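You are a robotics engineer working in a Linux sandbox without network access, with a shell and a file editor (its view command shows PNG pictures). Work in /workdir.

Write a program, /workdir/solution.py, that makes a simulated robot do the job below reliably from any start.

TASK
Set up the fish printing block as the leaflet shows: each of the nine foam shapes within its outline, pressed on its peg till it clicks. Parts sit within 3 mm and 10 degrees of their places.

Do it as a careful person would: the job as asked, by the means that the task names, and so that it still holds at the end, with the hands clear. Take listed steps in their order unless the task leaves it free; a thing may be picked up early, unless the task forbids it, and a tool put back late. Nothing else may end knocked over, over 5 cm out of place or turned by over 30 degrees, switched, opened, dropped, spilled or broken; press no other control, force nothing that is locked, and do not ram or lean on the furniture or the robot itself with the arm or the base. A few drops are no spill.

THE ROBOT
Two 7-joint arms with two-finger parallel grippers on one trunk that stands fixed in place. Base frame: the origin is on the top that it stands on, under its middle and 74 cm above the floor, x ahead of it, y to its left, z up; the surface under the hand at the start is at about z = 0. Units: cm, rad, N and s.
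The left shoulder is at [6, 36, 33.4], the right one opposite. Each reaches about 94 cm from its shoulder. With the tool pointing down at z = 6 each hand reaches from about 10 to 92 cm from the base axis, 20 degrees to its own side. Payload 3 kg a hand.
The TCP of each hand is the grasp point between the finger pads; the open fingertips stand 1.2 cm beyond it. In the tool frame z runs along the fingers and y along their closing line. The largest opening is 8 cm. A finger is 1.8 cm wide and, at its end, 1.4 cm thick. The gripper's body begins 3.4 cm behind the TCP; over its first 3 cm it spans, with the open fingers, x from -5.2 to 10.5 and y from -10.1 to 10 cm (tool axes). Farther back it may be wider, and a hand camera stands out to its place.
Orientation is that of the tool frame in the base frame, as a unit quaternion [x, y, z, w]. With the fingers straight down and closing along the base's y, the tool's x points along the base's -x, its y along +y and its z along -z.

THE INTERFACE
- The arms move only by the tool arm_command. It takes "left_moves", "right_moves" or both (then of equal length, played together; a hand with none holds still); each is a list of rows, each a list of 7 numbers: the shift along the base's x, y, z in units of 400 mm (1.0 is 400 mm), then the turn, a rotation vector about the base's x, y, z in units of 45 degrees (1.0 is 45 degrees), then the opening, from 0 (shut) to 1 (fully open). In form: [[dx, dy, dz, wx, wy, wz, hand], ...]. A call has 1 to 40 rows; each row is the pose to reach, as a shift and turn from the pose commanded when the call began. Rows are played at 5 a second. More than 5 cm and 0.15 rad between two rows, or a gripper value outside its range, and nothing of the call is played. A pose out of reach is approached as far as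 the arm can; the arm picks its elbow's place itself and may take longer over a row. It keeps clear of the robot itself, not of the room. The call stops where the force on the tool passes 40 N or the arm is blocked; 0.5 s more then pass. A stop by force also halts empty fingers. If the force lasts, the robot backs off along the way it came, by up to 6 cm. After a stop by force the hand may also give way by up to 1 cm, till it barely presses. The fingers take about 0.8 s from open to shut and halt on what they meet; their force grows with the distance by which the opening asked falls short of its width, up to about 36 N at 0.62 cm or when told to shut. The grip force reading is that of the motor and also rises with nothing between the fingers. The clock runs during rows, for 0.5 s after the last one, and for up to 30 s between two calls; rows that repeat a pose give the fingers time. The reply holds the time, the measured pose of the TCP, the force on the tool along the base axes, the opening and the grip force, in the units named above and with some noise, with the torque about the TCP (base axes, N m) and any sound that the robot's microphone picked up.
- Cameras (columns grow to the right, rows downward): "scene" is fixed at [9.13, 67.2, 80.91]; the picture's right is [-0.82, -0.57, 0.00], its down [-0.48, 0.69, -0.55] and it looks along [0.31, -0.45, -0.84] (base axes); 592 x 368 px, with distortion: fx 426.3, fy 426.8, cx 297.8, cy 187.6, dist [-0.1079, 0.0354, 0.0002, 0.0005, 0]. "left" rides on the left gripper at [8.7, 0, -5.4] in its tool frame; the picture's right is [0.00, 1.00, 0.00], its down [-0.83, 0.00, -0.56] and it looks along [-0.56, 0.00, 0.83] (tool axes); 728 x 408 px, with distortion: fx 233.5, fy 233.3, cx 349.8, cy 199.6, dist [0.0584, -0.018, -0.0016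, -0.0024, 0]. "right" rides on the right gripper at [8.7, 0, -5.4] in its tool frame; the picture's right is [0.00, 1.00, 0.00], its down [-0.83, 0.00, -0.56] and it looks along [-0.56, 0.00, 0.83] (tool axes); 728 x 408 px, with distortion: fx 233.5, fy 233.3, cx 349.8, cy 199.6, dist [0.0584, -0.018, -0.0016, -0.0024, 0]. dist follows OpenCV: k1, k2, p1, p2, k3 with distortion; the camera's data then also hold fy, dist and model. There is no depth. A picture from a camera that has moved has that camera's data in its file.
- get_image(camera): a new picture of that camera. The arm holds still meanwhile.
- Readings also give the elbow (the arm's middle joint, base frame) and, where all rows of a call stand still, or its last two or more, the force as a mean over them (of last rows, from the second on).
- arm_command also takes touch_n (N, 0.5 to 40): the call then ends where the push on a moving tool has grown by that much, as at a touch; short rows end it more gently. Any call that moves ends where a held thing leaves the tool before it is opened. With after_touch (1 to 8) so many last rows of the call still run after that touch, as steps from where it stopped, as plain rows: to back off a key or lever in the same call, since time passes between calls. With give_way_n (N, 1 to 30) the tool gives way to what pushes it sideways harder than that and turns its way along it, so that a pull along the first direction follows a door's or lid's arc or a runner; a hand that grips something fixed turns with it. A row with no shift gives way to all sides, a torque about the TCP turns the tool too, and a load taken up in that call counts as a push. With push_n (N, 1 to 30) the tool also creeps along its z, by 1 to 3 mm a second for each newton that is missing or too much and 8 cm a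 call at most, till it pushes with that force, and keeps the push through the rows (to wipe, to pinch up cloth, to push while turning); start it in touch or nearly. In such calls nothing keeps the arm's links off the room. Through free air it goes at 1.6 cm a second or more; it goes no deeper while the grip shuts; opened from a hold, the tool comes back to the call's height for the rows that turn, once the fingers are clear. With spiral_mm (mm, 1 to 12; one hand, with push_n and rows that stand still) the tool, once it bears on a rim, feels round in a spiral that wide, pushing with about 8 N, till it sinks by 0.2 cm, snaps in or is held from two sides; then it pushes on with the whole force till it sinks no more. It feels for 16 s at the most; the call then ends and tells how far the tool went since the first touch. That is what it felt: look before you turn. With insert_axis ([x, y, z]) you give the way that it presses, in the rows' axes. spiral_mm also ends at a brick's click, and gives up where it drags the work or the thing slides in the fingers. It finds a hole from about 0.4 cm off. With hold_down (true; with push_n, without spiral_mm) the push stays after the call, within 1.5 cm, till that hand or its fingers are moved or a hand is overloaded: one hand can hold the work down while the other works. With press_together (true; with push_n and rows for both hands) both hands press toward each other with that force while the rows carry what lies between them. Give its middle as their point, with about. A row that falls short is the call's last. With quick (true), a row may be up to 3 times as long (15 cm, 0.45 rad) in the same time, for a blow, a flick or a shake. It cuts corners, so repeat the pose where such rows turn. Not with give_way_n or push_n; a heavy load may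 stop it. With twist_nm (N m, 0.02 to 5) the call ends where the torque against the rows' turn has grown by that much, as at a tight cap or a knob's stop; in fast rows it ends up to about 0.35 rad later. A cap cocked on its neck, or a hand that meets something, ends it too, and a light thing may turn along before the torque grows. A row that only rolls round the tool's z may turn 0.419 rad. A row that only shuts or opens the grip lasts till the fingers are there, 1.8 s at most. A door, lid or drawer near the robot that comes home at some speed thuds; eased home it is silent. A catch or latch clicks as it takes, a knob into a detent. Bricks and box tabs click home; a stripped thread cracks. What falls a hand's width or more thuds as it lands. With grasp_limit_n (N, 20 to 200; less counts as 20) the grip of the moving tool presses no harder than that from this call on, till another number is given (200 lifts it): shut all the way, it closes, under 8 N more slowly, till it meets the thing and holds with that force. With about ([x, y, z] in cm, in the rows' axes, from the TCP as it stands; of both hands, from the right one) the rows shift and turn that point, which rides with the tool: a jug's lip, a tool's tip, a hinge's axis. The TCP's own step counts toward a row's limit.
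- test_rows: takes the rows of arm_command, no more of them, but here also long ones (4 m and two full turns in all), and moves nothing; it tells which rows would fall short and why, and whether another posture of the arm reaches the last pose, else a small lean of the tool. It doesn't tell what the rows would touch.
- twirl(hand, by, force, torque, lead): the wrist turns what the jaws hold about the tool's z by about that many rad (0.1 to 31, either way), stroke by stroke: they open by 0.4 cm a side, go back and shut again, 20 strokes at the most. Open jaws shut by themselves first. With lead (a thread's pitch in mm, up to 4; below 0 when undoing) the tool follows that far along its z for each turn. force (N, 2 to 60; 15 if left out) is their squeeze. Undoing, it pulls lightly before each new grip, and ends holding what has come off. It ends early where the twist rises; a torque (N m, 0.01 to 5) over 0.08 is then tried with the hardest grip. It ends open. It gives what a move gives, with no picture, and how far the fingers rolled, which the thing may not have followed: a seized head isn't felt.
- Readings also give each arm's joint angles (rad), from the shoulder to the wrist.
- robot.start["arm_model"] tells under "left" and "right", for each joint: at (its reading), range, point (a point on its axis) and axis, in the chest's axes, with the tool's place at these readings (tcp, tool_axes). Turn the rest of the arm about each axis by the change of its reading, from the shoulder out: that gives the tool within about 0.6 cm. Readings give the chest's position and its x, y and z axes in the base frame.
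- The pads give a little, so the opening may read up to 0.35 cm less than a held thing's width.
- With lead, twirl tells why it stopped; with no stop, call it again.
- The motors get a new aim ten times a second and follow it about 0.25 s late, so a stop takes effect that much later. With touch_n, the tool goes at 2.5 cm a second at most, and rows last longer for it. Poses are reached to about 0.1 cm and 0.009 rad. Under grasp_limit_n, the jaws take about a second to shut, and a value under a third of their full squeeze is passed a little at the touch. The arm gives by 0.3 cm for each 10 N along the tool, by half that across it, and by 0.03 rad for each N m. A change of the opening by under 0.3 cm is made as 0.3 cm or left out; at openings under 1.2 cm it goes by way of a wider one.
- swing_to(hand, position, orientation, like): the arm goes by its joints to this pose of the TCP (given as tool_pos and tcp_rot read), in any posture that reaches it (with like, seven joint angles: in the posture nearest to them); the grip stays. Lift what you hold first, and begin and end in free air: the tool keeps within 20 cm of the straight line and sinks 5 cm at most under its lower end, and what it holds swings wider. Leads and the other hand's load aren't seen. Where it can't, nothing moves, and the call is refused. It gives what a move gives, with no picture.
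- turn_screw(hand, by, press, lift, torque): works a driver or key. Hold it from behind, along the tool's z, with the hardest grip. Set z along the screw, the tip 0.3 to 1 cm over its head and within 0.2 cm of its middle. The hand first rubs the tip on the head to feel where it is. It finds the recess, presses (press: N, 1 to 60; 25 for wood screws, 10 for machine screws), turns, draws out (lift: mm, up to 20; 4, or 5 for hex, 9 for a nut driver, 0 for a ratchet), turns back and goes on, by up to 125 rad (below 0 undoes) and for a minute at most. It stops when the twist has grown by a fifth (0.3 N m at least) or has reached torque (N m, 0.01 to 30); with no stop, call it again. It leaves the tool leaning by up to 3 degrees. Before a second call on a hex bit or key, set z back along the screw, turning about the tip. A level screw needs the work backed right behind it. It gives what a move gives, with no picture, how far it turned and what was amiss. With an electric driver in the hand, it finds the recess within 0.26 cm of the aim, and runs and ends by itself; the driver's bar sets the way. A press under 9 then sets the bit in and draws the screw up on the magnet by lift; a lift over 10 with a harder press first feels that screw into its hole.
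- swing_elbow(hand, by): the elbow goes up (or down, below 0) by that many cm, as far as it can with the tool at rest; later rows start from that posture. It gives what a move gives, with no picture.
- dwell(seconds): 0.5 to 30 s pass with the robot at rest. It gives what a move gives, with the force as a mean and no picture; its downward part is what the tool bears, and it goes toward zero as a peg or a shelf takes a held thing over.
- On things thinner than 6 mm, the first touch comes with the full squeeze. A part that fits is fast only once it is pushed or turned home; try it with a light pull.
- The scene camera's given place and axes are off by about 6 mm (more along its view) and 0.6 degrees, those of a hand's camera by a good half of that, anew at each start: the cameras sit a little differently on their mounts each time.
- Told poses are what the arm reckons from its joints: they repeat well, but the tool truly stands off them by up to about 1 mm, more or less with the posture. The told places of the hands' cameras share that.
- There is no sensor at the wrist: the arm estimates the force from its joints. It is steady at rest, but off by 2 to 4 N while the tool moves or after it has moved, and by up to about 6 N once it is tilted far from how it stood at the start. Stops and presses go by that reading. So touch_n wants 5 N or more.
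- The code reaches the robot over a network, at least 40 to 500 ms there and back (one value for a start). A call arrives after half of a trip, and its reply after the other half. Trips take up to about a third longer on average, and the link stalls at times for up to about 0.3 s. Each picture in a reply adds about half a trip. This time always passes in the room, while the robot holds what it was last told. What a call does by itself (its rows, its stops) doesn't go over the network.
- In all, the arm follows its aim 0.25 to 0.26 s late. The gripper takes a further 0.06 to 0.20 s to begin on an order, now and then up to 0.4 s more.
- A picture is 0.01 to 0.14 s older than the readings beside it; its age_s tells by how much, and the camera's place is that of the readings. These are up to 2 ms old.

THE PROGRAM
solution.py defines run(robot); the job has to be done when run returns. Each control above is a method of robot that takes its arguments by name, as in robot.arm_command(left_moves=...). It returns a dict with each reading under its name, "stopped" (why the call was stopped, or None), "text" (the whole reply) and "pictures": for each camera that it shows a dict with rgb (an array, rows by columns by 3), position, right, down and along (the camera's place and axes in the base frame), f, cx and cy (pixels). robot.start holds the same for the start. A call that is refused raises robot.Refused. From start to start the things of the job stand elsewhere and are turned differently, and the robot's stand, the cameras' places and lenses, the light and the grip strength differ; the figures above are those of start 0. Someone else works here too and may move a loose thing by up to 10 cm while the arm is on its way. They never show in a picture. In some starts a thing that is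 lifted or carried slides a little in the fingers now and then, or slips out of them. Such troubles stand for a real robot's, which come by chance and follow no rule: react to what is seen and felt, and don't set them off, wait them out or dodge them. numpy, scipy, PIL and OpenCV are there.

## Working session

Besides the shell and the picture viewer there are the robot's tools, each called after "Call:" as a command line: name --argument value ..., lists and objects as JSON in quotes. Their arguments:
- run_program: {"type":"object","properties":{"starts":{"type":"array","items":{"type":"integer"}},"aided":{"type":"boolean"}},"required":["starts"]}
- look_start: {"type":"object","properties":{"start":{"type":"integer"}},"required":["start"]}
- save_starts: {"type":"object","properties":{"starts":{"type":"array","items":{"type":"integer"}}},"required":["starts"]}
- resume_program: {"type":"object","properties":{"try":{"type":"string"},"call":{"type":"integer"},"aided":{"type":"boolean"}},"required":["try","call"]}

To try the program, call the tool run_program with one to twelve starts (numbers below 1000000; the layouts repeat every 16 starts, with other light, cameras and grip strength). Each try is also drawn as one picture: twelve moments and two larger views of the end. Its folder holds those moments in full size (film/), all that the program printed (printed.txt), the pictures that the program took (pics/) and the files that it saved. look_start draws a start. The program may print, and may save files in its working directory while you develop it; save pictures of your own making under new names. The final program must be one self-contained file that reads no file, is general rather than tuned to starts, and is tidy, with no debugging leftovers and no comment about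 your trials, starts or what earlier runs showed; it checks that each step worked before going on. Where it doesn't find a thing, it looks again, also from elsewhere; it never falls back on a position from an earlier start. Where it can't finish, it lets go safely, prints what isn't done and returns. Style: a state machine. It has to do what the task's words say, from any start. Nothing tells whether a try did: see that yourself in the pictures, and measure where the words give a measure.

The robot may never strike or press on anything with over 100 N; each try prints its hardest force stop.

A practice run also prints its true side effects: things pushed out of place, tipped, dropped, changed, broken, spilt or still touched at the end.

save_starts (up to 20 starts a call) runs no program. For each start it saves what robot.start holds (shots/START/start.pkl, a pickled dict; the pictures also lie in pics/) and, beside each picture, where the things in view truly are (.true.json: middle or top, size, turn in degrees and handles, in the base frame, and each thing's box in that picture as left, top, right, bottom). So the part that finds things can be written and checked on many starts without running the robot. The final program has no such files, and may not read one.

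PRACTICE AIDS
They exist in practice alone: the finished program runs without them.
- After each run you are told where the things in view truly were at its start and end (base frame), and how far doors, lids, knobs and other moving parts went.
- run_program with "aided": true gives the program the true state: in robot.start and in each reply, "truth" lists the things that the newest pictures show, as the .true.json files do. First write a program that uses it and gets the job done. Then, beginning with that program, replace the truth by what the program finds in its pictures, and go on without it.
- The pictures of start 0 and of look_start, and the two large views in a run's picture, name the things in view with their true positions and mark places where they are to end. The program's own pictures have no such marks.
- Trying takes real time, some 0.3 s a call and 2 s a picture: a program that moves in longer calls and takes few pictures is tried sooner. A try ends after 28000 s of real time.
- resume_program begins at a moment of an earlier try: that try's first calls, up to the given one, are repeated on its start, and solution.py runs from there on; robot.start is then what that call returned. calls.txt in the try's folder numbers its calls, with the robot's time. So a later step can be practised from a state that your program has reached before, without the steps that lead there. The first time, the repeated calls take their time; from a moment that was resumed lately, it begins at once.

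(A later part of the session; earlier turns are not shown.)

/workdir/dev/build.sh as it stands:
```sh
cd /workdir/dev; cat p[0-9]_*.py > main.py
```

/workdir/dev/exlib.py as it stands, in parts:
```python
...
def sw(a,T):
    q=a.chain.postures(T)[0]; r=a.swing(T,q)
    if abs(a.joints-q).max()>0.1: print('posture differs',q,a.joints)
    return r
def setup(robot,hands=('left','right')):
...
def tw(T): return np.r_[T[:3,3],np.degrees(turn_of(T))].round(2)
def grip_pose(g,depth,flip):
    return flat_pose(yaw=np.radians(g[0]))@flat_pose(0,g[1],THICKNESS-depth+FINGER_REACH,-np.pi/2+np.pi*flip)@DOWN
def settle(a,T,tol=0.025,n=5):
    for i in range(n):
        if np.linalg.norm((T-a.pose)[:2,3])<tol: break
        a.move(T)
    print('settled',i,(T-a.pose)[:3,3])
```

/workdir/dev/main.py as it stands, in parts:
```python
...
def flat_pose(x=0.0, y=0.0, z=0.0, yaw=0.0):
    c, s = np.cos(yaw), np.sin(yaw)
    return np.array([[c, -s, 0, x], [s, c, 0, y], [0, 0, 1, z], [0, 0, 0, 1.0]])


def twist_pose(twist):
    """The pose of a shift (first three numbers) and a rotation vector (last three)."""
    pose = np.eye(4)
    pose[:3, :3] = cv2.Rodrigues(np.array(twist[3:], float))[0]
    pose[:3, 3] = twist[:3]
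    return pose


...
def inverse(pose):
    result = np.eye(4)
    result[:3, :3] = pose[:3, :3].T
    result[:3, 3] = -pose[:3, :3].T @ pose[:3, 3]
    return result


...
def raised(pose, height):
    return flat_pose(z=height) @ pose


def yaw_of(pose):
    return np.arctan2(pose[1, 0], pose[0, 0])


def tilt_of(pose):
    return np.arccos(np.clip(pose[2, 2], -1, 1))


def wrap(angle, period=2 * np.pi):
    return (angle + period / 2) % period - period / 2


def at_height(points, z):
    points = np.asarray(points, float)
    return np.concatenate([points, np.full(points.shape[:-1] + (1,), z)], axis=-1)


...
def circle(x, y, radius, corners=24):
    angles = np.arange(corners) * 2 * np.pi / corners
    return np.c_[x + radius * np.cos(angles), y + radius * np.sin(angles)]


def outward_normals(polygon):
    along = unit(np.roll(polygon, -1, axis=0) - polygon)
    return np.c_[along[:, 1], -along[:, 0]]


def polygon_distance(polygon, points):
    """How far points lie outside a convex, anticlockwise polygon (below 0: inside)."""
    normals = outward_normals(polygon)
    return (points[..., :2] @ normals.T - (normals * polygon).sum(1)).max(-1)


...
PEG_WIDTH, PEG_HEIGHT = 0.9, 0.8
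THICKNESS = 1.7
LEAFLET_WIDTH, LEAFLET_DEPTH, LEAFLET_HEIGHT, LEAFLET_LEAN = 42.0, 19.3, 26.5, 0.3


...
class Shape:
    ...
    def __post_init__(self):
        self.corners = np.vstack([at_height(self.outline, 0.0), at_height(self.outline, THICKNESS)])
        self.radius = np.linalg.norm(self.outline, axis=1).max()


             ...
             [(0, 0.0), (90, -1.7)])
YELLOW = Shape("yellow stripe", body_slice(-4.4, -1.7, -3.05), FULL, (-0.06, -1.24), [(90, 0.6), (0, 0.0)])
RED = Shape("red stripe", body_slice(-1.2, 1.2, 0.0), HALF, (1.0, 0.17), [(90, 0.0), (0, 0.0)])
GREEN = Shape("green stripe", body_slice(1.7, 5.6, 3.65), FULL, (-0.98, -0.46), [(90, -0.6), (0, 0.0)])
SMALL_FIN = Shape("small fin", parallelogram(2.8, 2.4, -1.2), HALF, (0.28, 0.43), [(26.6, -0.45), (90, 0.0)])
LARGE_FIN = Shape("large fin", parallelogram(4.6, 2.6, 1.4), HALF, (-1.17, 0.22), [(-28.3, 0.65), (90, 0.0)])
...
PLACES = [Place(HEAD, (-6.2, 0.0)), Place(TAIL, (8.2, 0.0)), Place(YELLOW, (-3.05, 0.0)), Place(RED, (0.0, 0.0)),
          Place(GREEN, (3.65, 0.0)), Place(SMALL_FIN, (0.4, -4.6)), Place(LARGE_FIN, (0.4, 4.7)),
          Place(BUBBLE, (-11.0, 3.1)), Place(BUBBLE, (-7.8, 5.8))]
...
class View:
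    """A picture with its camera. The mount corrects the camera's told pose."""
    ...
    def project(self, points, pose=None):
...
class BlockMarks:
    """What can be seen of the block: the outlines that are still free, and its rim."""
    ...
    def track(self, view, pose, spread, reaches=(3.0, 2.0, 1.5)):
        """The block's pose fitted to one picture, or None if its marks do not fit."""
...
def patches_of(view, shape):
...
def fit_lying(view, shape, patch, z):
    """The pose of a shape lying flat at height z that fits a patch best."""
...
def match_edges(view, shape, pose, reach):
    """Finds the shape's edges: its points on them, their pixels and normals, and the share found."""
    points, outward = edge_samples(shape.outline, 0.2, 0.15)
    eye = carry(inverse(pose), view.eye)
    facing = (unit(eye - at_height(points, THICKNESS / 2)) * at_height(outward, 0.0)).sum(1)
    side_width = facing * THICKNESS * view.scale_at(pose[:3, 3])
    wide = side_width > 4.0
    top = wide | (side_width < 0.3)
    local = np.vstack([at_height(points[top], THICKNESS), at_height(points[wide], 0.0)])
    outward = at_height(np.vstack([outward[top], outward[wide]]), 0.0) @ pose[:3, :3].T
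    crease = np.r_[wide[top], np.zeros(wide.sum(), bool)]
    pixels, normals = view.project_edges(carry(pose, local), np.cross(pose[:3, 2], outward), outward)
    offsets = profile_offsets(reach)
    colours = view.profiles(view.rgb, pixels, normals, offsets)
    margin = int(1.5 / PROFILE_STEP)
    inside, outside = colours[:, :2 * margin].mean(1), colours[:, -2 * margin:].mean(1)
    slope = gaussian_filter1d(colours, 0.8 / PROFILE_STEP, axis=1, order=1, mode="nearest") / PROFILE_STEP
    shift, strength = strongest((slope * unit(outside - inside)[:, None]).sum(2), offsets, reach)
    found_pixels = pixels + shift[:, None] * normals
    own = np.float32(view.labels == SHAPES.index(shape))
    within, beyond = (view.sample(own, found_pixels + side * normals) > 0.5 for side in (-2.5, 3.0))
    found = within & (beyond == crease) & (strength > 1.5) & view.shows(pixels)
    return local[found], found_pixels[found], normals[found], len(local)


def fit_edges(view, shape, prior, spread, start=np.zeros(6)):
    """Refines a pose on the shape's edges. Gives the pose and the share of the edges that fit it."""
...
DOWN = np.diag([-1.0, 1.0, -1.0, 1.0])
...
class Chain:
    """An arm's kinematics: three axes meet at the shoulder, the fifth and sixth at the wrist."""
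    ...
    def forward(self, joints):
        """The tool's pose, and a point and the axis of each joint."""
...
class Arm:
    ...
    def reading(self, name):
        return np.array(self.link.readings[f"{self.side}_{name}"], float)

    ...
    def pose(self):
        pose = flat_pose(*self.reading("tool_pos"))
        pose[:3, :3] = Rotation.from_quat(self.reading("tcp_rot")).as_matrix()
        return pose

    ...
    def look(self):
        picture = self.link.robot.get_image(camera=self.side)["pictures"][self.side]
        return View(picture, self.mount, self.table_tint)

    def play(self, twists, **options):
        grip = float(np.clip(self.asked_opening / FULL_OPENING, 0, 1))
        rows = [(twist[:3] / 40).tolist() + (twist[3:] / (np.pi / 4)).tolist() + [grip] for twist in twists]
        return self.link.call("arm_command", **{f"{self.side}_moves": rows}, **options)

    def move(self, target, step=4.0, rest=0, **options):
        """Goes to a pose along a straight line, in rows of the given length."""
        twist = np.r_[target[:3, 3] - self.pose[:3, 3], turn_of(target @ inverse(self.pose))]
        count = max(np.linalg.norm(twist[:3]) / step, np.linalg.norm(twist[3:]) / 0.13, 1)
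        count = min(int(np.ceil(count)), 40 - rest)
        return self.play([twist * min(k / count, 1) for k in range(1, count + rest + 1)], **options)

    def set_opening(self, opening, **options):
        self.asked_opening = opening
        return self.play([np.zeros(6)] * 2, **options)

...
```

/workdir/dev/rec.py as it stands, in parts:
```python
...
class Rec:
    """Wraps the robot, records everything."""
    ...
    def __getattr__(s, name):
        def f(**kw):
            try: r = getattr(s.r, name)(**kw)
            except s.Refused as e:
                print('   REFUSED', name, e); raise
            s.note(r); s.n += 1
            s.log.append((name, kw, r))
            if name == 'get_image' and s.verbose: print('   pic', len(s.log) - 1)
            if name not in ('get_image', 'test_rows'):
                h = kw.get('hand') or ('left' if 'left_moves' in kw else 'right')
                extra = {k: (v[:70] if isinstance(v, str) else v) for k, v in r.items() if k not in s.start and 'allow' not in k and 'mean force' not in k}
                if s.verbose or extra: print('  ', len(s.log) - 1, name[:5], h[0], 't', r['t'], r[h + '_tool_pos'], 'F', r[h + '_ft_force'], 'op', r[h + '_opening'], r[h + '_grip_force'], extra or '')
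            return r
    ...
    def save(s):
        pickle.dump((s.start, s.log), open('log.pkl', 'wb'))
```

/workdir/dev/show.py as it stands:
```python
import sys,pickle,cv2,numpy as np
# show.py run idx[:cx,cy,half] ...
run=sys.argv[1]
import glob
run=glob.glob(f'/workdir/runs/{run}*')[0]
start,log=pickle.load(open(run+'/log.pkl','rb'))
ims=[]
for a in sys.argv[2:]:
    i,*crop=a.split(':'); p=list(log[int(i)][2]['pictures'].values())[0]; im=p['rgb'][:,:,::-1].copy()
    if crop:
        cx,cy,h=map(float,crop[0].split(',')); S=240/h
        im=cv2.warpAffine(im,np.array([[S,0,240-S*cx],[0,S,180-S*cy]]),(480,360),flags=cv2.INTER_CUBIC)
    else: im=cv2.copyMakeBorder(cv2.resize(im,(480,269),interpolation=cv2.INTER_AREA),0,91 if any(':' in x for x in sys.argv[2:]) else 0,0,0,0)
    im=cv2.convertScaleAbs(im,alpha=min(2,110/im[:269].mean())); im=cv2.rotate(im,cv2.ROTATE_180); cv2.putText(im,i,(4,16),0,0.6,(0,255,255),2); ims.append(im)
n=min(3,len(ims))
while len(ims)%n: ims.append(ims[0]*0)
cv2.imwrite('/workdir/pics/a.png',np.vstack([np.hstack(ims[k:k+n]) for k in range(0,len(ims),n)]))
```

```bash
cd /workdir; python3 - <<'EOF'
s=open('dev/p1_model.py').read()
s=s.replace("THICKNESS = 1.7\n","THICKNESS = 1.7\nSEAM_HEIGHT, TOP_INSET = 1.2, 0.06\n")
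s=s.replace("""        self.corners = np.vstack([at_height(self.outline, 0.0), at_height(self.outline, THICKNESS)])
""","""        self.corners = np.vstack([at_height(self.outline, 0.0), at_height(self.outline, SEAM_HEIGHT),
                                  at_height(grown(self.outline, -TOP_INSET), THICKNESS)])
""")
s=s.replace("def polygon_distance(","""def grown(polygon, margin):
    after = outward_normals(polygon)
    before = np.roll(after, 1, axis=0)
    return polygon + margin * (before + after) / (1 + (before * after).sum(1))[:, None]


def polygon_distance(""")
open('dev/p1_model.py','w').write(s)
s=open('dev/p2_vision.py').read()
s=s.replace("top = wide | (side_width < 0.3)","top = wide | (facing < -0.1)")
s=s.replace("at_height(points[top], THICKNESS)","at_height((points - TOP_INSET * outward)[top], THICKNESS)")
open('dev/p2_vision.py','w').write(s)
EOF
sh dev/build.sh; cat > dev/t3.py <<'EOF'
import sys,pickle,time,glob; sys.path.insert(0,'/workdir/dev')
from exlib import *
import main
start,log=pickle.load(open('/workdir/runs/008_start2/log.pkl','rb'))
mount=twist_pose([0.184,-0.301,-0.016,0,0,0.0008]); table=0.08
tt=np.array([0.187,-0.214])
def V(i): return View(log[i][2]['pictures']['left'],mount,tt)
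for inset in (0.04,0.06,0.08):
  main.TOP_INSET=inset; main.SWELL=0.5
  v=V(27); P=flat_pose(30.06,-20,table,np.radians(-127.6))
  T,q=fit_edges(v,RED,P,[1,1,0,0,0,.2]); print(inset,'hover',tw(T),round(q,2),main.LAST[0][6].round(2))
  ims=[]
  for i in (27,29,31,33,46,52):
    v=V(i)
    if i==31: H=inverse(v.pose)@T
    E=T if i<=31 else v.pose@H
    T2,q=fit_edges(v,RED,E,[1,1,0,0,0,.2]); s=main.LAST[0][6].round(2);r=np.median(abs(main.LAST[3])).round(2)
    T3,q=fit_edges(v,RED,E,[1,1,1,.1,.1,.2]); print('   ',i,tw(inverse(E)@T2),s,r,'6dof',tw(inverse(E)@T3),main.LAST[0][6].round(2),np.median(abs(main.LAST[3])).round(2),round(q,2))
    c=v.project(T2[:3,3]+[0,0,1]); S=3;W=480; M=np.array([[S,0,W/2-S*c[0]],[0,S,130-S*c[1]]]); im=cv2.convertScaleAbs(cv2.warpAffine(v.rgb[:,:,::-1],M,(W,260),flags=cv2.INTER_CUBIC),alpha=1.8)
    for q in (main.LAST[2]-c)*S+[W/2,130]: cv2.circle(im,tuple(np.round(q*16).astype(int)),12,(255,255,255),-1,cv2.LINE_AA,4)
    ims.append(im)
cv2.imwrite('/workdir/pics/a.png',np.vstack([np.hstack(ims[:3]),np.hstack(ims[3:])]))
EOF
python3 dev/t3.py
```

```text
0.04 hover [  30.13  -20.02    0.08   -0.     -0.   -127.86] 0.97 -0.21
    27 [-0.    0.01  0.    0.    0.   -0.  ] -0.21 0.2 6dof [-0.29  0.01 -0.43 -0.32 -1.03  0.17] 0.55 0.12 1.0
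    29 [ 0.04  0.05  0.    0.    0.   -0.2 ] -0.3 0.16 6dof [-0.4  -0.03 -0.29 -0.19 -1.4   0.22] 1.28 0.16 0.78
    31 [0.04 0.02 0.   0.   0.   0.09] -0.38 0.27 6dof [-0.35 -0.04 -0.27 -0.43 -1.2   0.59] 1.2 0.17 0.94
    33 [ 0.03 -0.01  0.   -0.    0.    0.58] -0.73 0.13 6dof [-0.27 -0.01 -0.21  0.36 -2.02 -0.07] 0.89 0.14 0.94
    46 [0.01 0.03 0.   0.   0.   0.3 ] -0.86 0.15 6dof [-0.4  -0.04 -0.3   0.01 -3.03  0.27] 1.38 0.15 0.87
    52 [ 0.03  0.04  0.   -0.    0.    0.32] -0.58 0.16 6dof [ 0.1   0.07  0.04 -0.13 -2.46  0.25] -0.15 0.19 0.81
0.06 hover [  30.13  -20.02    0.08   -0.     -0.   -127.84] 0.97 -0.02
    27 [-0.    0.    0.    0.    0.   -0.01] -0.02 0.18 6dof [-0.24  0.   -0.34 -0.32 -0.17  0.16] 0.53 0.12 1.0
    29 [ 0.03  0.04  0.    0.    0.   -0.23] -0.1 0.22 6dof [-0.31 -0.03 -0.23 -0.22 -0.24  0.27] 0.97 0.13 1.0
    31 [0.04 0.01 0.   0.   0.   0.06] -0.2 0.24 6dof [-0.26 -0.05 -0.19 -0.33 -0.1   0.43] 0.75 0.15 0.95
    33 [ 0.03 -0.01  0.   -0.    0.    0.54] -0.53 0.11 6dof [-0.23 -0.03 -0.18  0.56 -1.22 -0.35] 0.67 0.16 0.96
    46 [ 0.01  0.    0.   -0.    0.    0.3 ] -0.68 0.19 6dof [-0.32 -0.04 -0.24 -0.03 -2.02  0.34] 1.0 0.12 0.91
    52 [ 0.02  0.02  0.   -0.    0.    0.33] -0.46 0.18 6dof [-0.26 -0.04 -0.2  -0.37 -2.74 -0.06] 0.44 0.22 0.35
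0.08 hover [  30.13  -20.02    0.08   -0.     -0.   -127.82] 0.98 0.18
    27 [-0.  0.  0.  0.  0.  0.] 0.18 0.26 6dof [-0.2  -0.   -0.25 -0.3   0.73  0.12] 0.51 0.14 1.0
    29 [ 0.03  0.02  0.    0.    0.   -0.26] 0.11 0.28 6dof [-0.24 -0.04 -0.17 -0.27  0.59  0.32] 0.66 0.15 0.99
    31 [0.03 0.   0.   0.   0.   0.11] -0.0 0.31 6dof [-0.17 -0.05 -0.12 -0.25  1.03  0.29] 0.29 0.13 0.96
    33 [ 0.03 -0.02  0.   -0.    0.    0.52] -0.33 0.19 6dof [-0.15 -0.03 -0.11  0.59 -0.2  -0.39] 0.28 0.14 0.96
    46 [ 0.01 -0.02  0.   -0.    0.    0.14] -0.54 0.22 6dof [-0.23 -0.05 -0.17 -0.05 -1.07  0.3 ] 0.6 0.14 0.94
    52 [ 0.01  0.    0.   -0.   -0.    0.19] -0.32 0.17 6dof [-0.27 -0.04 -0.2  -0.1  -2.6   0.12] 0.95 0.18 0.49
```

View /workdir/pics/a.png

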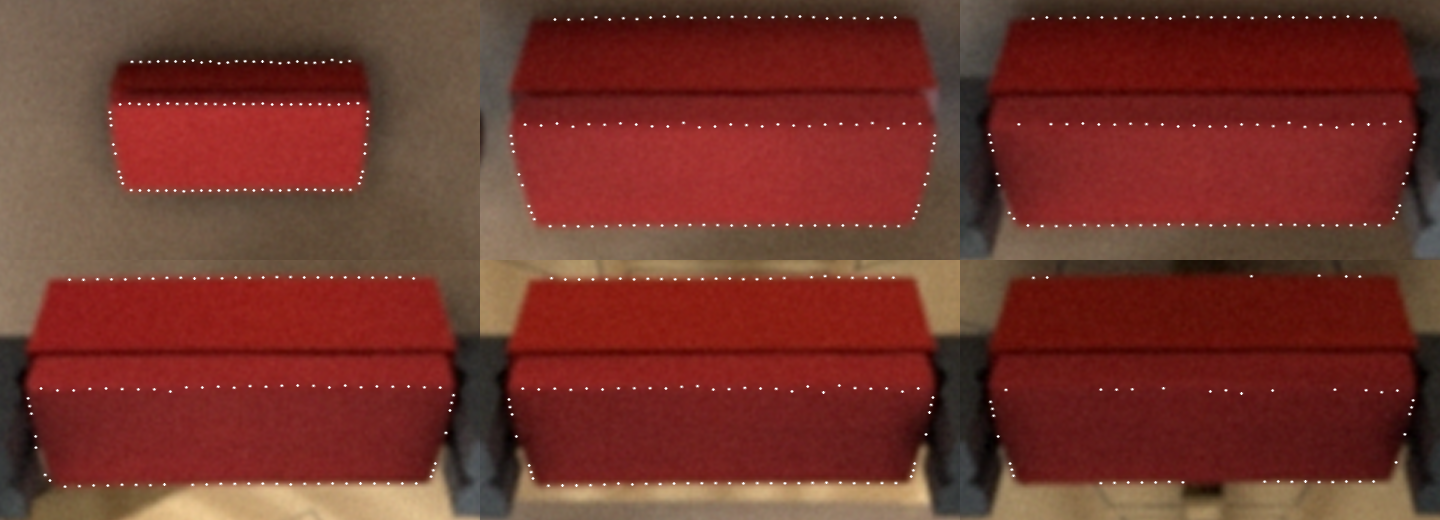

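```bash
cd /workdir; cat > solution.py <<'EOF'
import sys; sys.path.insert(0, '/workdir/dev')
from exlib import *
import main
main.SWELL=0.5
def run(robot):
    robot=Rec(robot,True)
    try: ex(robot)
    finally: robot.save()
def ex(robot):
    robot.verbose=False
    link,arms=setup(robot,('left',))
    a=arms['left']; done=[]
    for pl,name,depth,mode in ((PLACES[2],'yellow stripe',1.4,'grip'),(PLACES[3],'red stripe',1.4,'top'),(PLACES[5],'small fin',1.4,'grip')):
        sh=pl.shape; robot.verbose=False; print('=====',name)
        c=np.array(robot.truth[name]['centre']); table=a.block[2,3]-2.6
        P=flat_pose(c[0],c[1],table,np.radians(robot.truth[name]['yaw']))
        G=min([grip_pose(sh.grips[0],depth,f) for f in (0,1)],key=lambda G:abs(wrap(yaw_of(P@G@DOWN))))
        sw(a,raised(P@G,7)); v=a.look()
        p=min(patches_of(v,sh),key=lambda p:np.linalg.norm(p.middle-v.project(c))); T=fit_lying(v,sh,p,table); T,q=fit_edges(v,sh,T,[1,1,0,0,0,.2])
        if abs(wrap(yaw_of(T)-yaw_of(P)))>1.5: T=T@flat_pose(yaw=np.pi)
        a.asked_opening=7.4; a.move(T@G,step=1.5); a.look()
        a.set_opening(0); a.look(); H=inverse(a.pose)@T; w=a.opening
        a.move(raised(a.pose,7)); v=a.look()
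        T2,q=fit_edges(v,sh,a.pose@H,[.3,.3,0,0,0,.1]); print('in hand',tw(inverse(a.pose@H)@T2),q,w)
        goal=min([a.block@pl.pose@flat_pose(yaw=y) for y in np.arange(0,6,sh.period)],key=lambda g:abs(wrap(yaw_of(g@G@DOWN)-0.5)))
        sw(a,raised(goal@inverse(H),6)); v=a.look()
        marks=BlockMarks(done); b=marks.track(v,a.block,[.5,.5,.05,.002,.002,.02]); print('block',tw(inverse(a.block)@b))
        T2,q=fit_edges(v,sh,a.pose@H,[.3,.3,0,0,0,.1]); print('in hand',tw(inverse(a.pose@H)@T2),q); H=inverse(a.pose)@T2
        goal=b@inverse(a.block)@goal
        a.move(raised(goal@inverse(H),2.0)); a.move(raised(goal@inverse(H),1.0)); settle(a,raised(goal@inverse(H),1.0))
        def push(n,ref):
            for k in range(n):
                r=a.play([np.array([0,0,-0.12,0,0,0])]); print('      gap',ref(),a.reading('ft_force'),r.get('heard',''))
                if abs(a.reading('ft_force')[2])>30 or 'heard' in r: break
        if mode=='grip':
            a.move(raised(goal@inverse(H),0.7))
            push(20,lambda:(inverse(goal)@a.pose@H)[:3,3].round(2)); a.look()
            a.set_opening(w+0.6); a.move(raised(a.pose,7)); v=a.look()
        else:
            a.move(raised(goal@inverse(H),0.6),step=0.2); print('      gap',(inverse(goal)@a.pose@H)[:3,3].round(2),a.reading('ft_force'))
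            a.set_opening(w+0.6); a.look(); a.move(raised(a.pose,7)); v=a.look()
            T2,q=fit_edges(v,sh,goal,[0.05,0.05,1,0.05,0.05,.1]); print('released',tw(inverse(goal)@T2),q)
            top=flat_pose(*(goal[:3,3]+[0,0,2.9]-a.pose[:3,3]))@a.pose
            a.asked_opening=0; a.move(raised(top,2)); a.move(raised(top,0.6))
            push(20,lambda:(a.pose-top)[:3,3].round(2)); a.move(raised(top,6)); v=a.look()
        T2,q=fit_edges(v,sh,goal,[0.05,0.05,1,0.05,0.05,.1]); print('placed',tw(inverse(goal)@T2),q)
        done.append(pl)
EOF
```

```text
(no output)
```

Call:
run_program --starts '[2]' --aided true

```text
start 2: the program crashed; ended at 72 s after 61 calls; force stops 0; side effects: fb waist is still touched; picture: runs/009_start2/film.png
truly, at the start (base frame, cm): printing block middle [38.1, 1.3, 1.7], turned -86.0 degrees; fish head middle [13.6, -13.1, 0.9], turned 134.0 degrees; yellow stripe middle [43.6, 26.0, 0.9], turned 52.0 degrees; red stripe middle [30.1, -19.9, 0.9], turned -128.0 degrees; green stripe middle [18.2, 0.5, 0.9], turned -174.0 degrees; fish tail middle [26.0, 31.8, 0.9], turned -116.0 degrees; large fin middle [45.5, -25.3, 0.9], turned -11.0 degrees; small fin middle [51.0, 35.2, 0.9], turned -49.0 degrees; bubble middle [24.5, -0.7, 0.9], turned -102.0 degrees; bubble middle [30.0, -26.5, 0.9], turned 25.0 degrees; printing block leaflet middle [66.6, 5.8, 13.3], turned -94.0 degrees
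truly, at the end (base frame, cm): printing block middle [38.7, 1.2, 1.7], turned -84.0 degrees; yellow stripe middle [38.6, 3.2, 3.9], turned -83.0 degrees; red stripe middle [38.1, 1.4, 9.5], turned -86.0 degrees; green stripe middle [18.2, 0.5, 0.9], turned -174.0 degrees; fish tail middle [26.0, 31.8, 0.9], turned -116.0 degrees; large fin middle [45.5, -25.3, 0.9], turned -11.0 degrees; small fin middle [51.0, 35.2, 0.9], turned -49.0 degrees; bubble middle [24.5, -0.7, 0.9], turned -102.0 degrees; bubble middle [30.0, -26.5, 0.9], turned 25.0 degrees; printing block leaflet middle [66.6, 5.8, 13.3], turned -94.0 degrees
left mount [ 0.163 -0.289  0.007] [0.037 0.04  0.022] block [38.163  1.253  2.671] -86.00504361644249 0.1206369743765178
===== yellow stripe
in hand [0.02 0.   0.   0.   0.   0.01] 0.7878787878787878 4.96
block [ 0.02 -0.02  0.01  0.11 -0.03 -0.03]
in hand [ 0.15  0.    0.   -0.    0.    0.16] 1.0
settled 4 [0.019 0.079 0.048]
      gap [-0.03  0.09  0.59] [ 0.8 -1.2 -1.9] 
      gap [-0.03  0.09  0.58] [ 0.3 -0.7  0.7] 
      gap [-0.03  0.09  0.59] [-0.7  0.2  4.1] 
      gap [-0.03  0.1   0.59] [-1.3  0.9  6.8] 
      gap [-0.02  0.1   0.58] [-1.9  1.7  9.4] 
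      gap [-0.01  0.11  0.57] [-2.5  0.9 13.5] 
      gap [-0.    0.12  0.58] [-3.   1.4 16.2] 
      gap [0.01 0.13 0.58] [-3.7  2.1 19.1] 
      gap [0.02 0.14 0.58] [-3.5  2.7 21.1] 
      gap [0.01 0.14 0.58] [-1.6  3.9 22.6] 
      gap [0.03 0.15 0.57] [-3.1  5.5 27.2] 
      gap [0.06 0.17 0.43] [-6.2  5.  29. ] 
      gap [0.08 0.19 0.42] [-1.9  3.4 27.4] 
      gap [0.09 0.19 0.41] [-4.2  5.  31.8] 
placed [0. 0. 0. 0. 0. 0.] 0.0
===== red stripe
in hand [-0.04  0.05  0.   -0.    0.    0.37] 0.851063829787234 5.51
Traceback (most recent call last):
  File "solution.py", line 7, in run
    try: ex(robot)
         ~~^^^^^^^
  File "solution.py", line 27, in ex
    marks=BlockMarks(done); b=marks.track(v,a.block,[.5,.5,.05,.002,.002,.02]); print('block',tw(inverse(a.block)@b))
                                                                                                 ~~~~~~~~~~~~~~~~^~
ValueError: matmul: Input operand 1 does not have enough dimensions (has 0, gufunc core with signature (n?,k),(k,m?)->(n?,m?) requires 1)
```

```bash
cd /workdir; d=$(ls -d runs/* | tail -1); cat $d/printed.txt | cut -c1-200 | head -32
```

```text
left mount [ 0.163 -0.289  0.007] [0.037 0.04  0.022] block [38.163  1.253  2.671] -86.00504361644249 0.1206369743765178
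===== yellow stripe
in hand [0.02 0.   0.   0.   0.   0.01] 0.7878787878787878 4.96
block [ 0.02 -0.02  0.01  0.11 -0.03 -0.03]
in hand [ 0.15  0.    0.   -0.    0.    0.16] 1.0
settled 4 [0.019 0.079 0.048]
      gap [-0.03  0.09  0.59] [ 0.8 -1.2 -1.9] 
      gap [-0.03  0.09  0.58] [ 0.3 -0.7  0.7] 
      gap [-0.03  0.09  0.59] [-0.7  0.2  4.1] 
      gap [-0.03  0.1   0.59] [-1.3  0.9  6.8] 
      gap [-0.02  0.1   0.58] [-1.9  1.7  9.4] 
      gap [-0.01  0.11  0.57] [-2.5  0.9 13.5] 
      gap [-0.    0.12  0.58] [-3.   1.4 16.2] 
      gap [0.01 0.13 0.58] [-3.7  2.1 19.1] 
      gap [0.02 0.14 0.58] [-3.5  2.7 21.1] 
      gap [0.01 0.14 0.58] [-1.6  3.9 22.6] 
      gap [0.03 0.15 0.57] [-3.1  5.5 27.2] 
      gap [0.06 0.17 0.43] [-6.2  5.  29. ] 
      gap [0.08 0.19 0.42] [-1.9  3.4 27.4] 
      gap [0.09 0.19 0.41] [-4.2  5.  31.8] 
placed [0. 0. 0. 0. 0. 0.] 0.0
===== red stripe
in hand [-0.04  0.05  0.   -0.    0.    0.37] 0.851063829787234 5.51
Traceback (most recent call last):
  File "solution.py", line 7, in run
    try: ex(robot)
         ~~^^^^^^^
  File "solution.py", line 27, in ex
```

```bash
cd /workdir; python3 -c "
import pickle
s,log=pickle.load(open('runs/009_start2/log.pkl','rb'))
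print([i for i,l in enumerate(log) if l[0]=='get_image'])
for i in range(44,53):
    r=log[i][2]; print(i,log[i][0],r.get('left_tool_pos'),r.get('left_ft_force'),r.get('left_ft_torque'),r.get('left_opening'),[(t['centre'],t['yaw'],t['tilt']) for t in r['truth'] if t['name'] in('yellow stripe','printing block')])
"; python3 dev/show.py 009 20:350,280,120 22:350,280,120 24:350,280,120 26:350,230,150 48:350,280,120 51:350,200,120
```

```text
[5, 7, 9, 11, 13, 16, 18, 20, 22, 24, 47, 50, 52, 54, 56, 58, 60]
44 arm_command [38.06, 5.0, 4.63] [-6.2, 5.0, 29.0] [-0.02, -0.06, 0.07] 4.59 [([38.2, 1.3, 1.7], -86.0, 0), ([38.1, 3.4, 4.0], -85.0, 20)]
45 arm_command [38.07, 4.99, 4.62] [-1.9, 3.4, 27.4] [-0.07, 0.12, 0.03] 4.59 [([38.2, 1.3, 1.7], -86.0, 0), ([38.1, 3.4, 4.0], -85.0, 21)]
46 arm_command [38.07, 4.98, 4.61] [-4.2, 5.0, 31.8] [-0.05, -0.03, 0.03] 4.59 [([38.2, 1.3, 1.7], -86.0, 0), ([38.1, 3.4, 4.0], -85.0, 21)]
47 get_image None None None None [([38.2, 1.3, 1.7], -86.0, 0), ([38.1, 3.4, 4.0], -85.0, 21)]
48 arm_command [38.06, 4.98, 4.59] [1.1, -1.6, -1.7] [0.23, 0.1, -0.09] 5.59 [([38.2, 1.3, 1.7], -86.0, 0), ([38.1, 3.4, 3.9], -85.0, 25)]
49 arm_command [37.88, 5.17, 10.21] [2.0, -1.7, -1.3] [0.22, 0.07, -0.25] 5.59 [([38.2, 1.3, 1.7], -86.0, 0), ([38.1, 3.4, 3.9], -85.0, 25)]
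50 get_image None None None None [([38.2, 1.3, 1.7], -86.0, 0), ([38.1, 3.4, 3.9], -85.0, 25)]
51 swing_to [30.09, -19.89, 8.53] [2.2, 0.2, -0.4] [-0.02, 0.3, -0.1] 5.59 [([38.2, 1.3, 1.7], -86.0, 0), ([38.1, 3.4, 3.9], -85.0, 25)]
52 get_image None None None None [([38.2, 1.3, 1.7], -86.0, 0), ([38.1, 3.4, 3.9], -85.0, 25)]Traceback (most recent call last):
  File "/workdir/dev/show.py", line 9, in <module>
    i,*crop=a.split(':'); p=list(log[int(i)][2]['pictures'].values())[0]; im=p['rgb'][:,:,::-1].copy()
                            ~~~~~~~~~~~~~~~~~~~~~~~~~~~~~~~~~~~~~~~~~^^^
IndexError: list index out of range
```

View /workdir/pics/a.png

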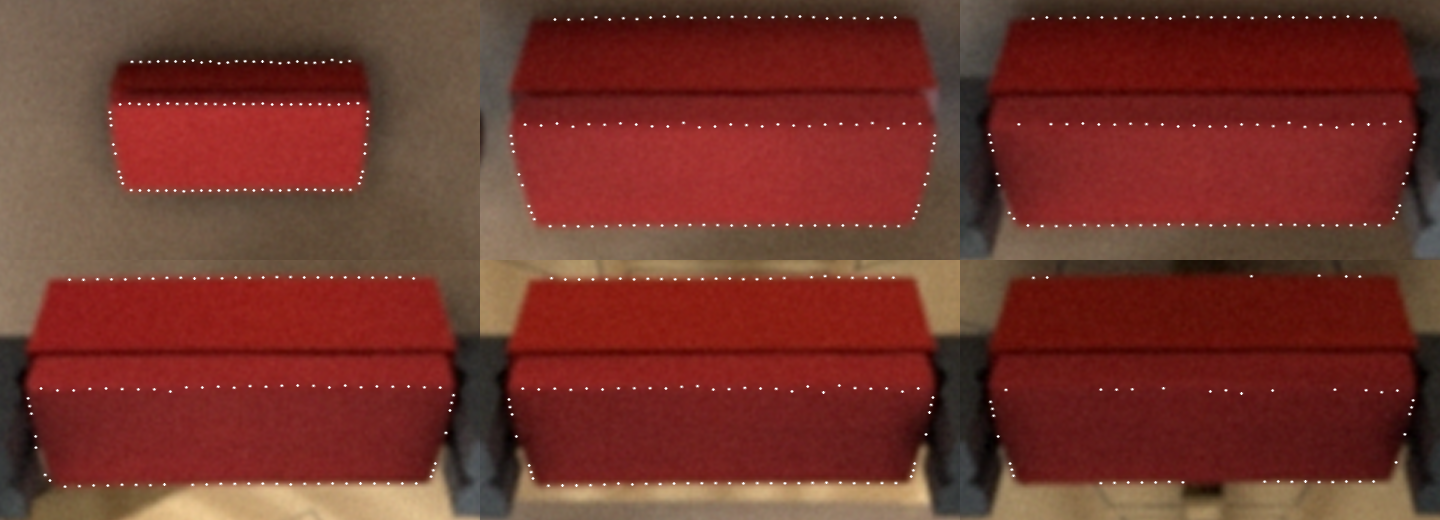

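```bash
cd /workdir; python3 -c "
import pickle
s,log=pickle.load(open('runs/009_start2/log.pkl','rb'))
for i in list(range(17,36))+list(range(53,61)):
    r=log[i][2]
    if log[i][0]!='get_image': print(i,log[i][0][:3],r.get('t'),r.get('left_tool_pos'),r.get('left_ft_force'),r.get('left_opening'),r.get('left_grip_force'),[(t['centre'],t['yaw'],t['tilt']) for t in r['truth'] if t['name'] in('yellow stripe','printing block')])
"; python3 dev/show.py 009 18:350,280,120 20:350,280,120 24:350,280,120 47:350,280,120 50:350,200,120 60:350,230,150
```

```text
17 arm 26.5 [43.18, 25.47, 1.6] [0.2, -1.3, -0.4] 7.4 0.1 [([38.1, 1.3, 1.7], -86.0, 0), ([43.6, 26.0, 0.9], 52.0, 0)]
19 arm 28.6 [43.16, 25.47, 1.6] [0.1, -1.3, -0.5] 4.96 33.1 [([38.1, 1.3, 1.7], -86.0, 0), ([43.5, 26.0, 0.9], 52.0, 0)]
21 arm 30.0 [43.11, 25.47, 8.6] [1.8, 0.4, -1.2] 4.96 33.0 [([38.1, 1.3, 1.7], -86.0, 0), ([43.5, 26.0, 7.9], 52.0, 0)]
23 swi 33.6 [37.86, 4.93, 10.19] [0.7, 1.3, -0.5] 4.92 33.0 [([38.1, 1.3, 1.7], -86.0, 0), ([37.9, 4.2, 9.5], -86.0, 0)]
25 arm 34.6 [37.92, 5.0, 6.23] [-0.9, -1.1, 0.9] 4.92 32.1 [([38.1, 1.3, 1.7], -86.0, 0), ([38.0, 4.3, 5.5], -86.0, 0)]
26 arm 35.4 [37.92, 5.1, 5.22] [0.0, 0.5, -0.1] 4.92 32.6 [([38.1, 1.3, 1.7], -86.0, 0), ([37.9, 4.4, 4.5], -86.0, 0)]
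27 arm 36.3 [37.86, 4.96, 5.21] [-0.1, 0.4, -0.4] 4.92 32.2 [([38.1, 1.3, 1.7], -86.0, 0), ([37.9, 4.3, 4.5], -86.0, 0)]
28 arm 37.1 [37.97, 5.02, 5.18] [-0.2, -0.3, -0.5] 4.92 32.8 [([38.1, 1.3, 1.7], -86.0, 0), ([38.0, 4.4, 4.5], -86.0, 0)]
29 arm 37.9 [37.86, 5.07, 5.17] [0.5, -1.0, -1.0] 4.92 32.6 [([38.1, 1.3, 1.7], -86.0, 0), ([37.9, 4.4, 4.5], -86.0, 0)]
30 arm 38.7 [37.84, 5.1, 5.28] [-0.2, -0.7, -1.3] 4.92 32.3 [([38.1, 1.3, 1.7], -86.0, 0), ([37.9, 4.4, 4.6], -86.0, 0)]
31 arm 39.5 [37.87, 4.96, 5.16] [0.2, -0.9, -1.6] 4.92 32.4 [([38.1, 1.3, 1.7], -86.0, 0), ([37.9, 4.3, 4.5], -86.0, 0)]
32 arm 40.4 [37.96, 5.09, 4.92] [0.5, -1.3, -2.3] 4.92 32.5 [([38.1, 1.3, 1.7], -86.0, 0), ([38.0, 4.3, 4.2], -87.0, 1)]
33 arm 41.2 [37.97, 5.08, 4.8] [0.8, -1.2, -1.9] 4.62 32.1 [([38.1, 1.3, 1.7], -86.0, 0), ([38.0, 3.6, 4.2], -85.0, 9)]
34 arm 42.0 [37.97, 5.08, 4.79] [0.3, -0.7, 0.7] 4.62 32.0 [([38.1, 1.3, 1.7], -86.0, 0), ([38.0, 3.6, 4.2], -85.0, 9)]
35 arm 42.8 [37.97, 5.08, 4.79] [-0.7, 0.2, 4.1] 4.62 31.7 [([38.1, 1.3, 1.7], -86.0, 0), ([38.0, 3.6, 4.2], -85.0, 9)]
53 arm 61.0 [30.11, -20.0, 1.54] [0.9, -0.9, 0.6] 7.4 0.0 [([38.2, 1.3, 1.7], -86.0, 0), ([38.1, 3.4, 3.9], -85.0, 25)]
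55 arm 62.6 [30.1, -20.0, 1.57] [0.9, -1.0, 0.8] 5.51 32.9 [([38.2, 1.3, 1.7], -86.0, 0), ([38.1, 3.4, 3.9], -85.0, 25)]
57 arm 63.9 [30.12, -19.99, 8.55] [0.4, -0.2, -1.3] 5.51 32.8 [([38.2, 1.3, 1.7], -86.0, 0), ([38.1, 3.4, 3.9], -85.0, 25)]
59 swi 71.8 [38.12, 1.31, 10.15] [-0.1, -1.4, -0.4] 5.51 32.9 [([38.7, 1.2, 1.7], -84.0, 0), ([38.6, 3.2, 3.9], -83.0, 25)]
```

View /workdir/pics/a.png

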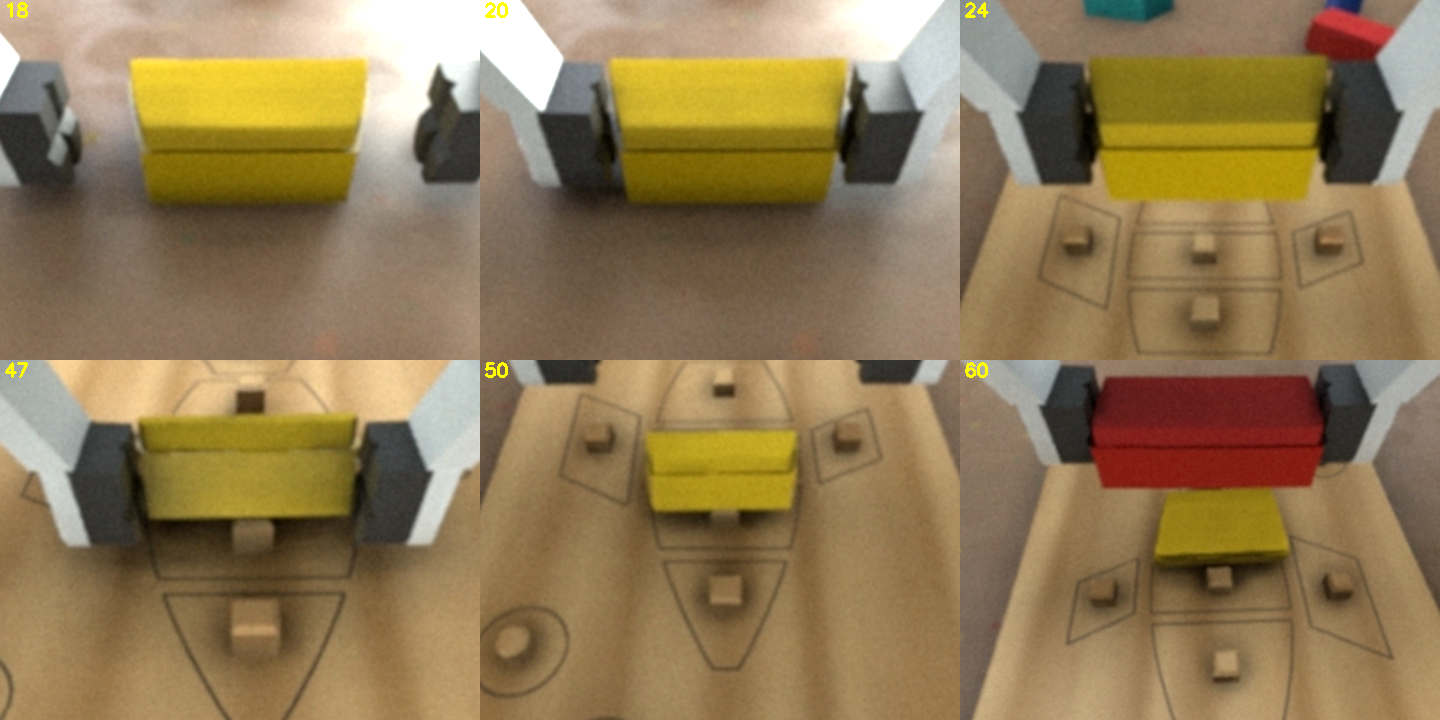

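```bash
cd /workdir; python3 -c "
import sys; sys.path.insert(0,'dev')
from exlib import *
import pickle
s,log=pickle.load(open('runs/007_start2/log.pkl','rb'))
a=np.array(log[44][2]['left_joint angles']); m=np.array(log[45][2]['left_joint angles']); b=np.array(log[45][1]['like']); print(a,m,b,(m-a)/(b-a),sep='\n')
s,log=pickle.load(open('runs/009_start2/log.pkl','rb'))
ch=Chain(s['arm_model']['left'],np.array(s['chest position']))
a=np.array(log[57][2]['left_joint angles']); b=np.array(log[59][2]['left_joint angles']); print(a,b,log[59][1]['like'])
for t in np.linspace(0,1,7):
    T=ch.forward(a+t*(b-a))[0]; print(T[:3,3],np.degrees(tilt_of(T@DOWN)).round())
print(log[59][2]['text'][-300:])
prev=s
for n,k,r in log:
    if n=='swing_to':
        h=k['hand']; d=np.abs(np.array(r[h+'_joint angles'])-prev[h+'_joint angles']); print(round(r['t']-prev['t'],1),d.max().round(2),d.argmax(),np.abs(np.array(r[h+'_joint angles'])-k['like']).max().round(2),end=' | ')
    if 't' in r: prev=r
"
```

```text
[ 0.618 -0.236  0.185  2.559  0.059  0.817  0.756]
[ 0.473 -0.141  0.3    2.573  0.058  0.709 -0.096]
[-0.211  0.394  0.959  2.452 -0.637  0.551 -3.372]
[ 0.175  0.151  0.149 -0.13   0.001  0.406  0.206]
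[ 1.592  0.602 -0.435  1.972  0.407  0.653  1.806] [-0.173  0.396  0.916  2.454 -0.646  0.529 -3.368] [-0.16030404293821254, 0.3902590927355445, 0.9047114696220433, 2.4544335971300177, -0.6351539464272298, 0.5261901544440537, -3.374581729991376]
[ 30.148 -19.999   8.606] 0.0
[ 32.621 -14.546   5.572] 5.0
[ 33.993 -10.191   4.373] 8.0
[34.971 -6.799  4.658] 9.0
[35.956 -4.003  6.016] 7.0
[37.048 -1.407  8.003] 4.0
[38.14   1.287 10.18 ] 0.0
, -1.4, -1.0]
right_ft_torque: [0.08, -0.19, 0.08]
right_opening: 7.99
right_grip_force: 0.1
right_joint angles: [-0.436, -0.696, -0.016, 2.796, -0.007, 1.04, -0.445]
right_elbow: [-6.69, -30.21, 62.9]
chest position: [0.0, -0.0, 33.41]
chest axes: [[1.0, 0.0, 0.0], [0.0, 1.0, 0.0], [0.0, 0.0, 1.0]]
1.7 0.61 6 0.02 | 1.9 0.8 6 0.02 | 2.6 1.09 0 0.01 | 2.6 0.83 1 0.0 | 2.1 0.67 6 0.03 | 3.2 1.58 6 0.06 | 1.9 0.6 6 0.01 | 3.2 1.26 6 0.02 | 3.0 1.65 6 0.1 | 3.6 1.89 6 0.07 | 4.4 2.53 6 0.01 | 7.9 5.17 6 0.01 | 
```

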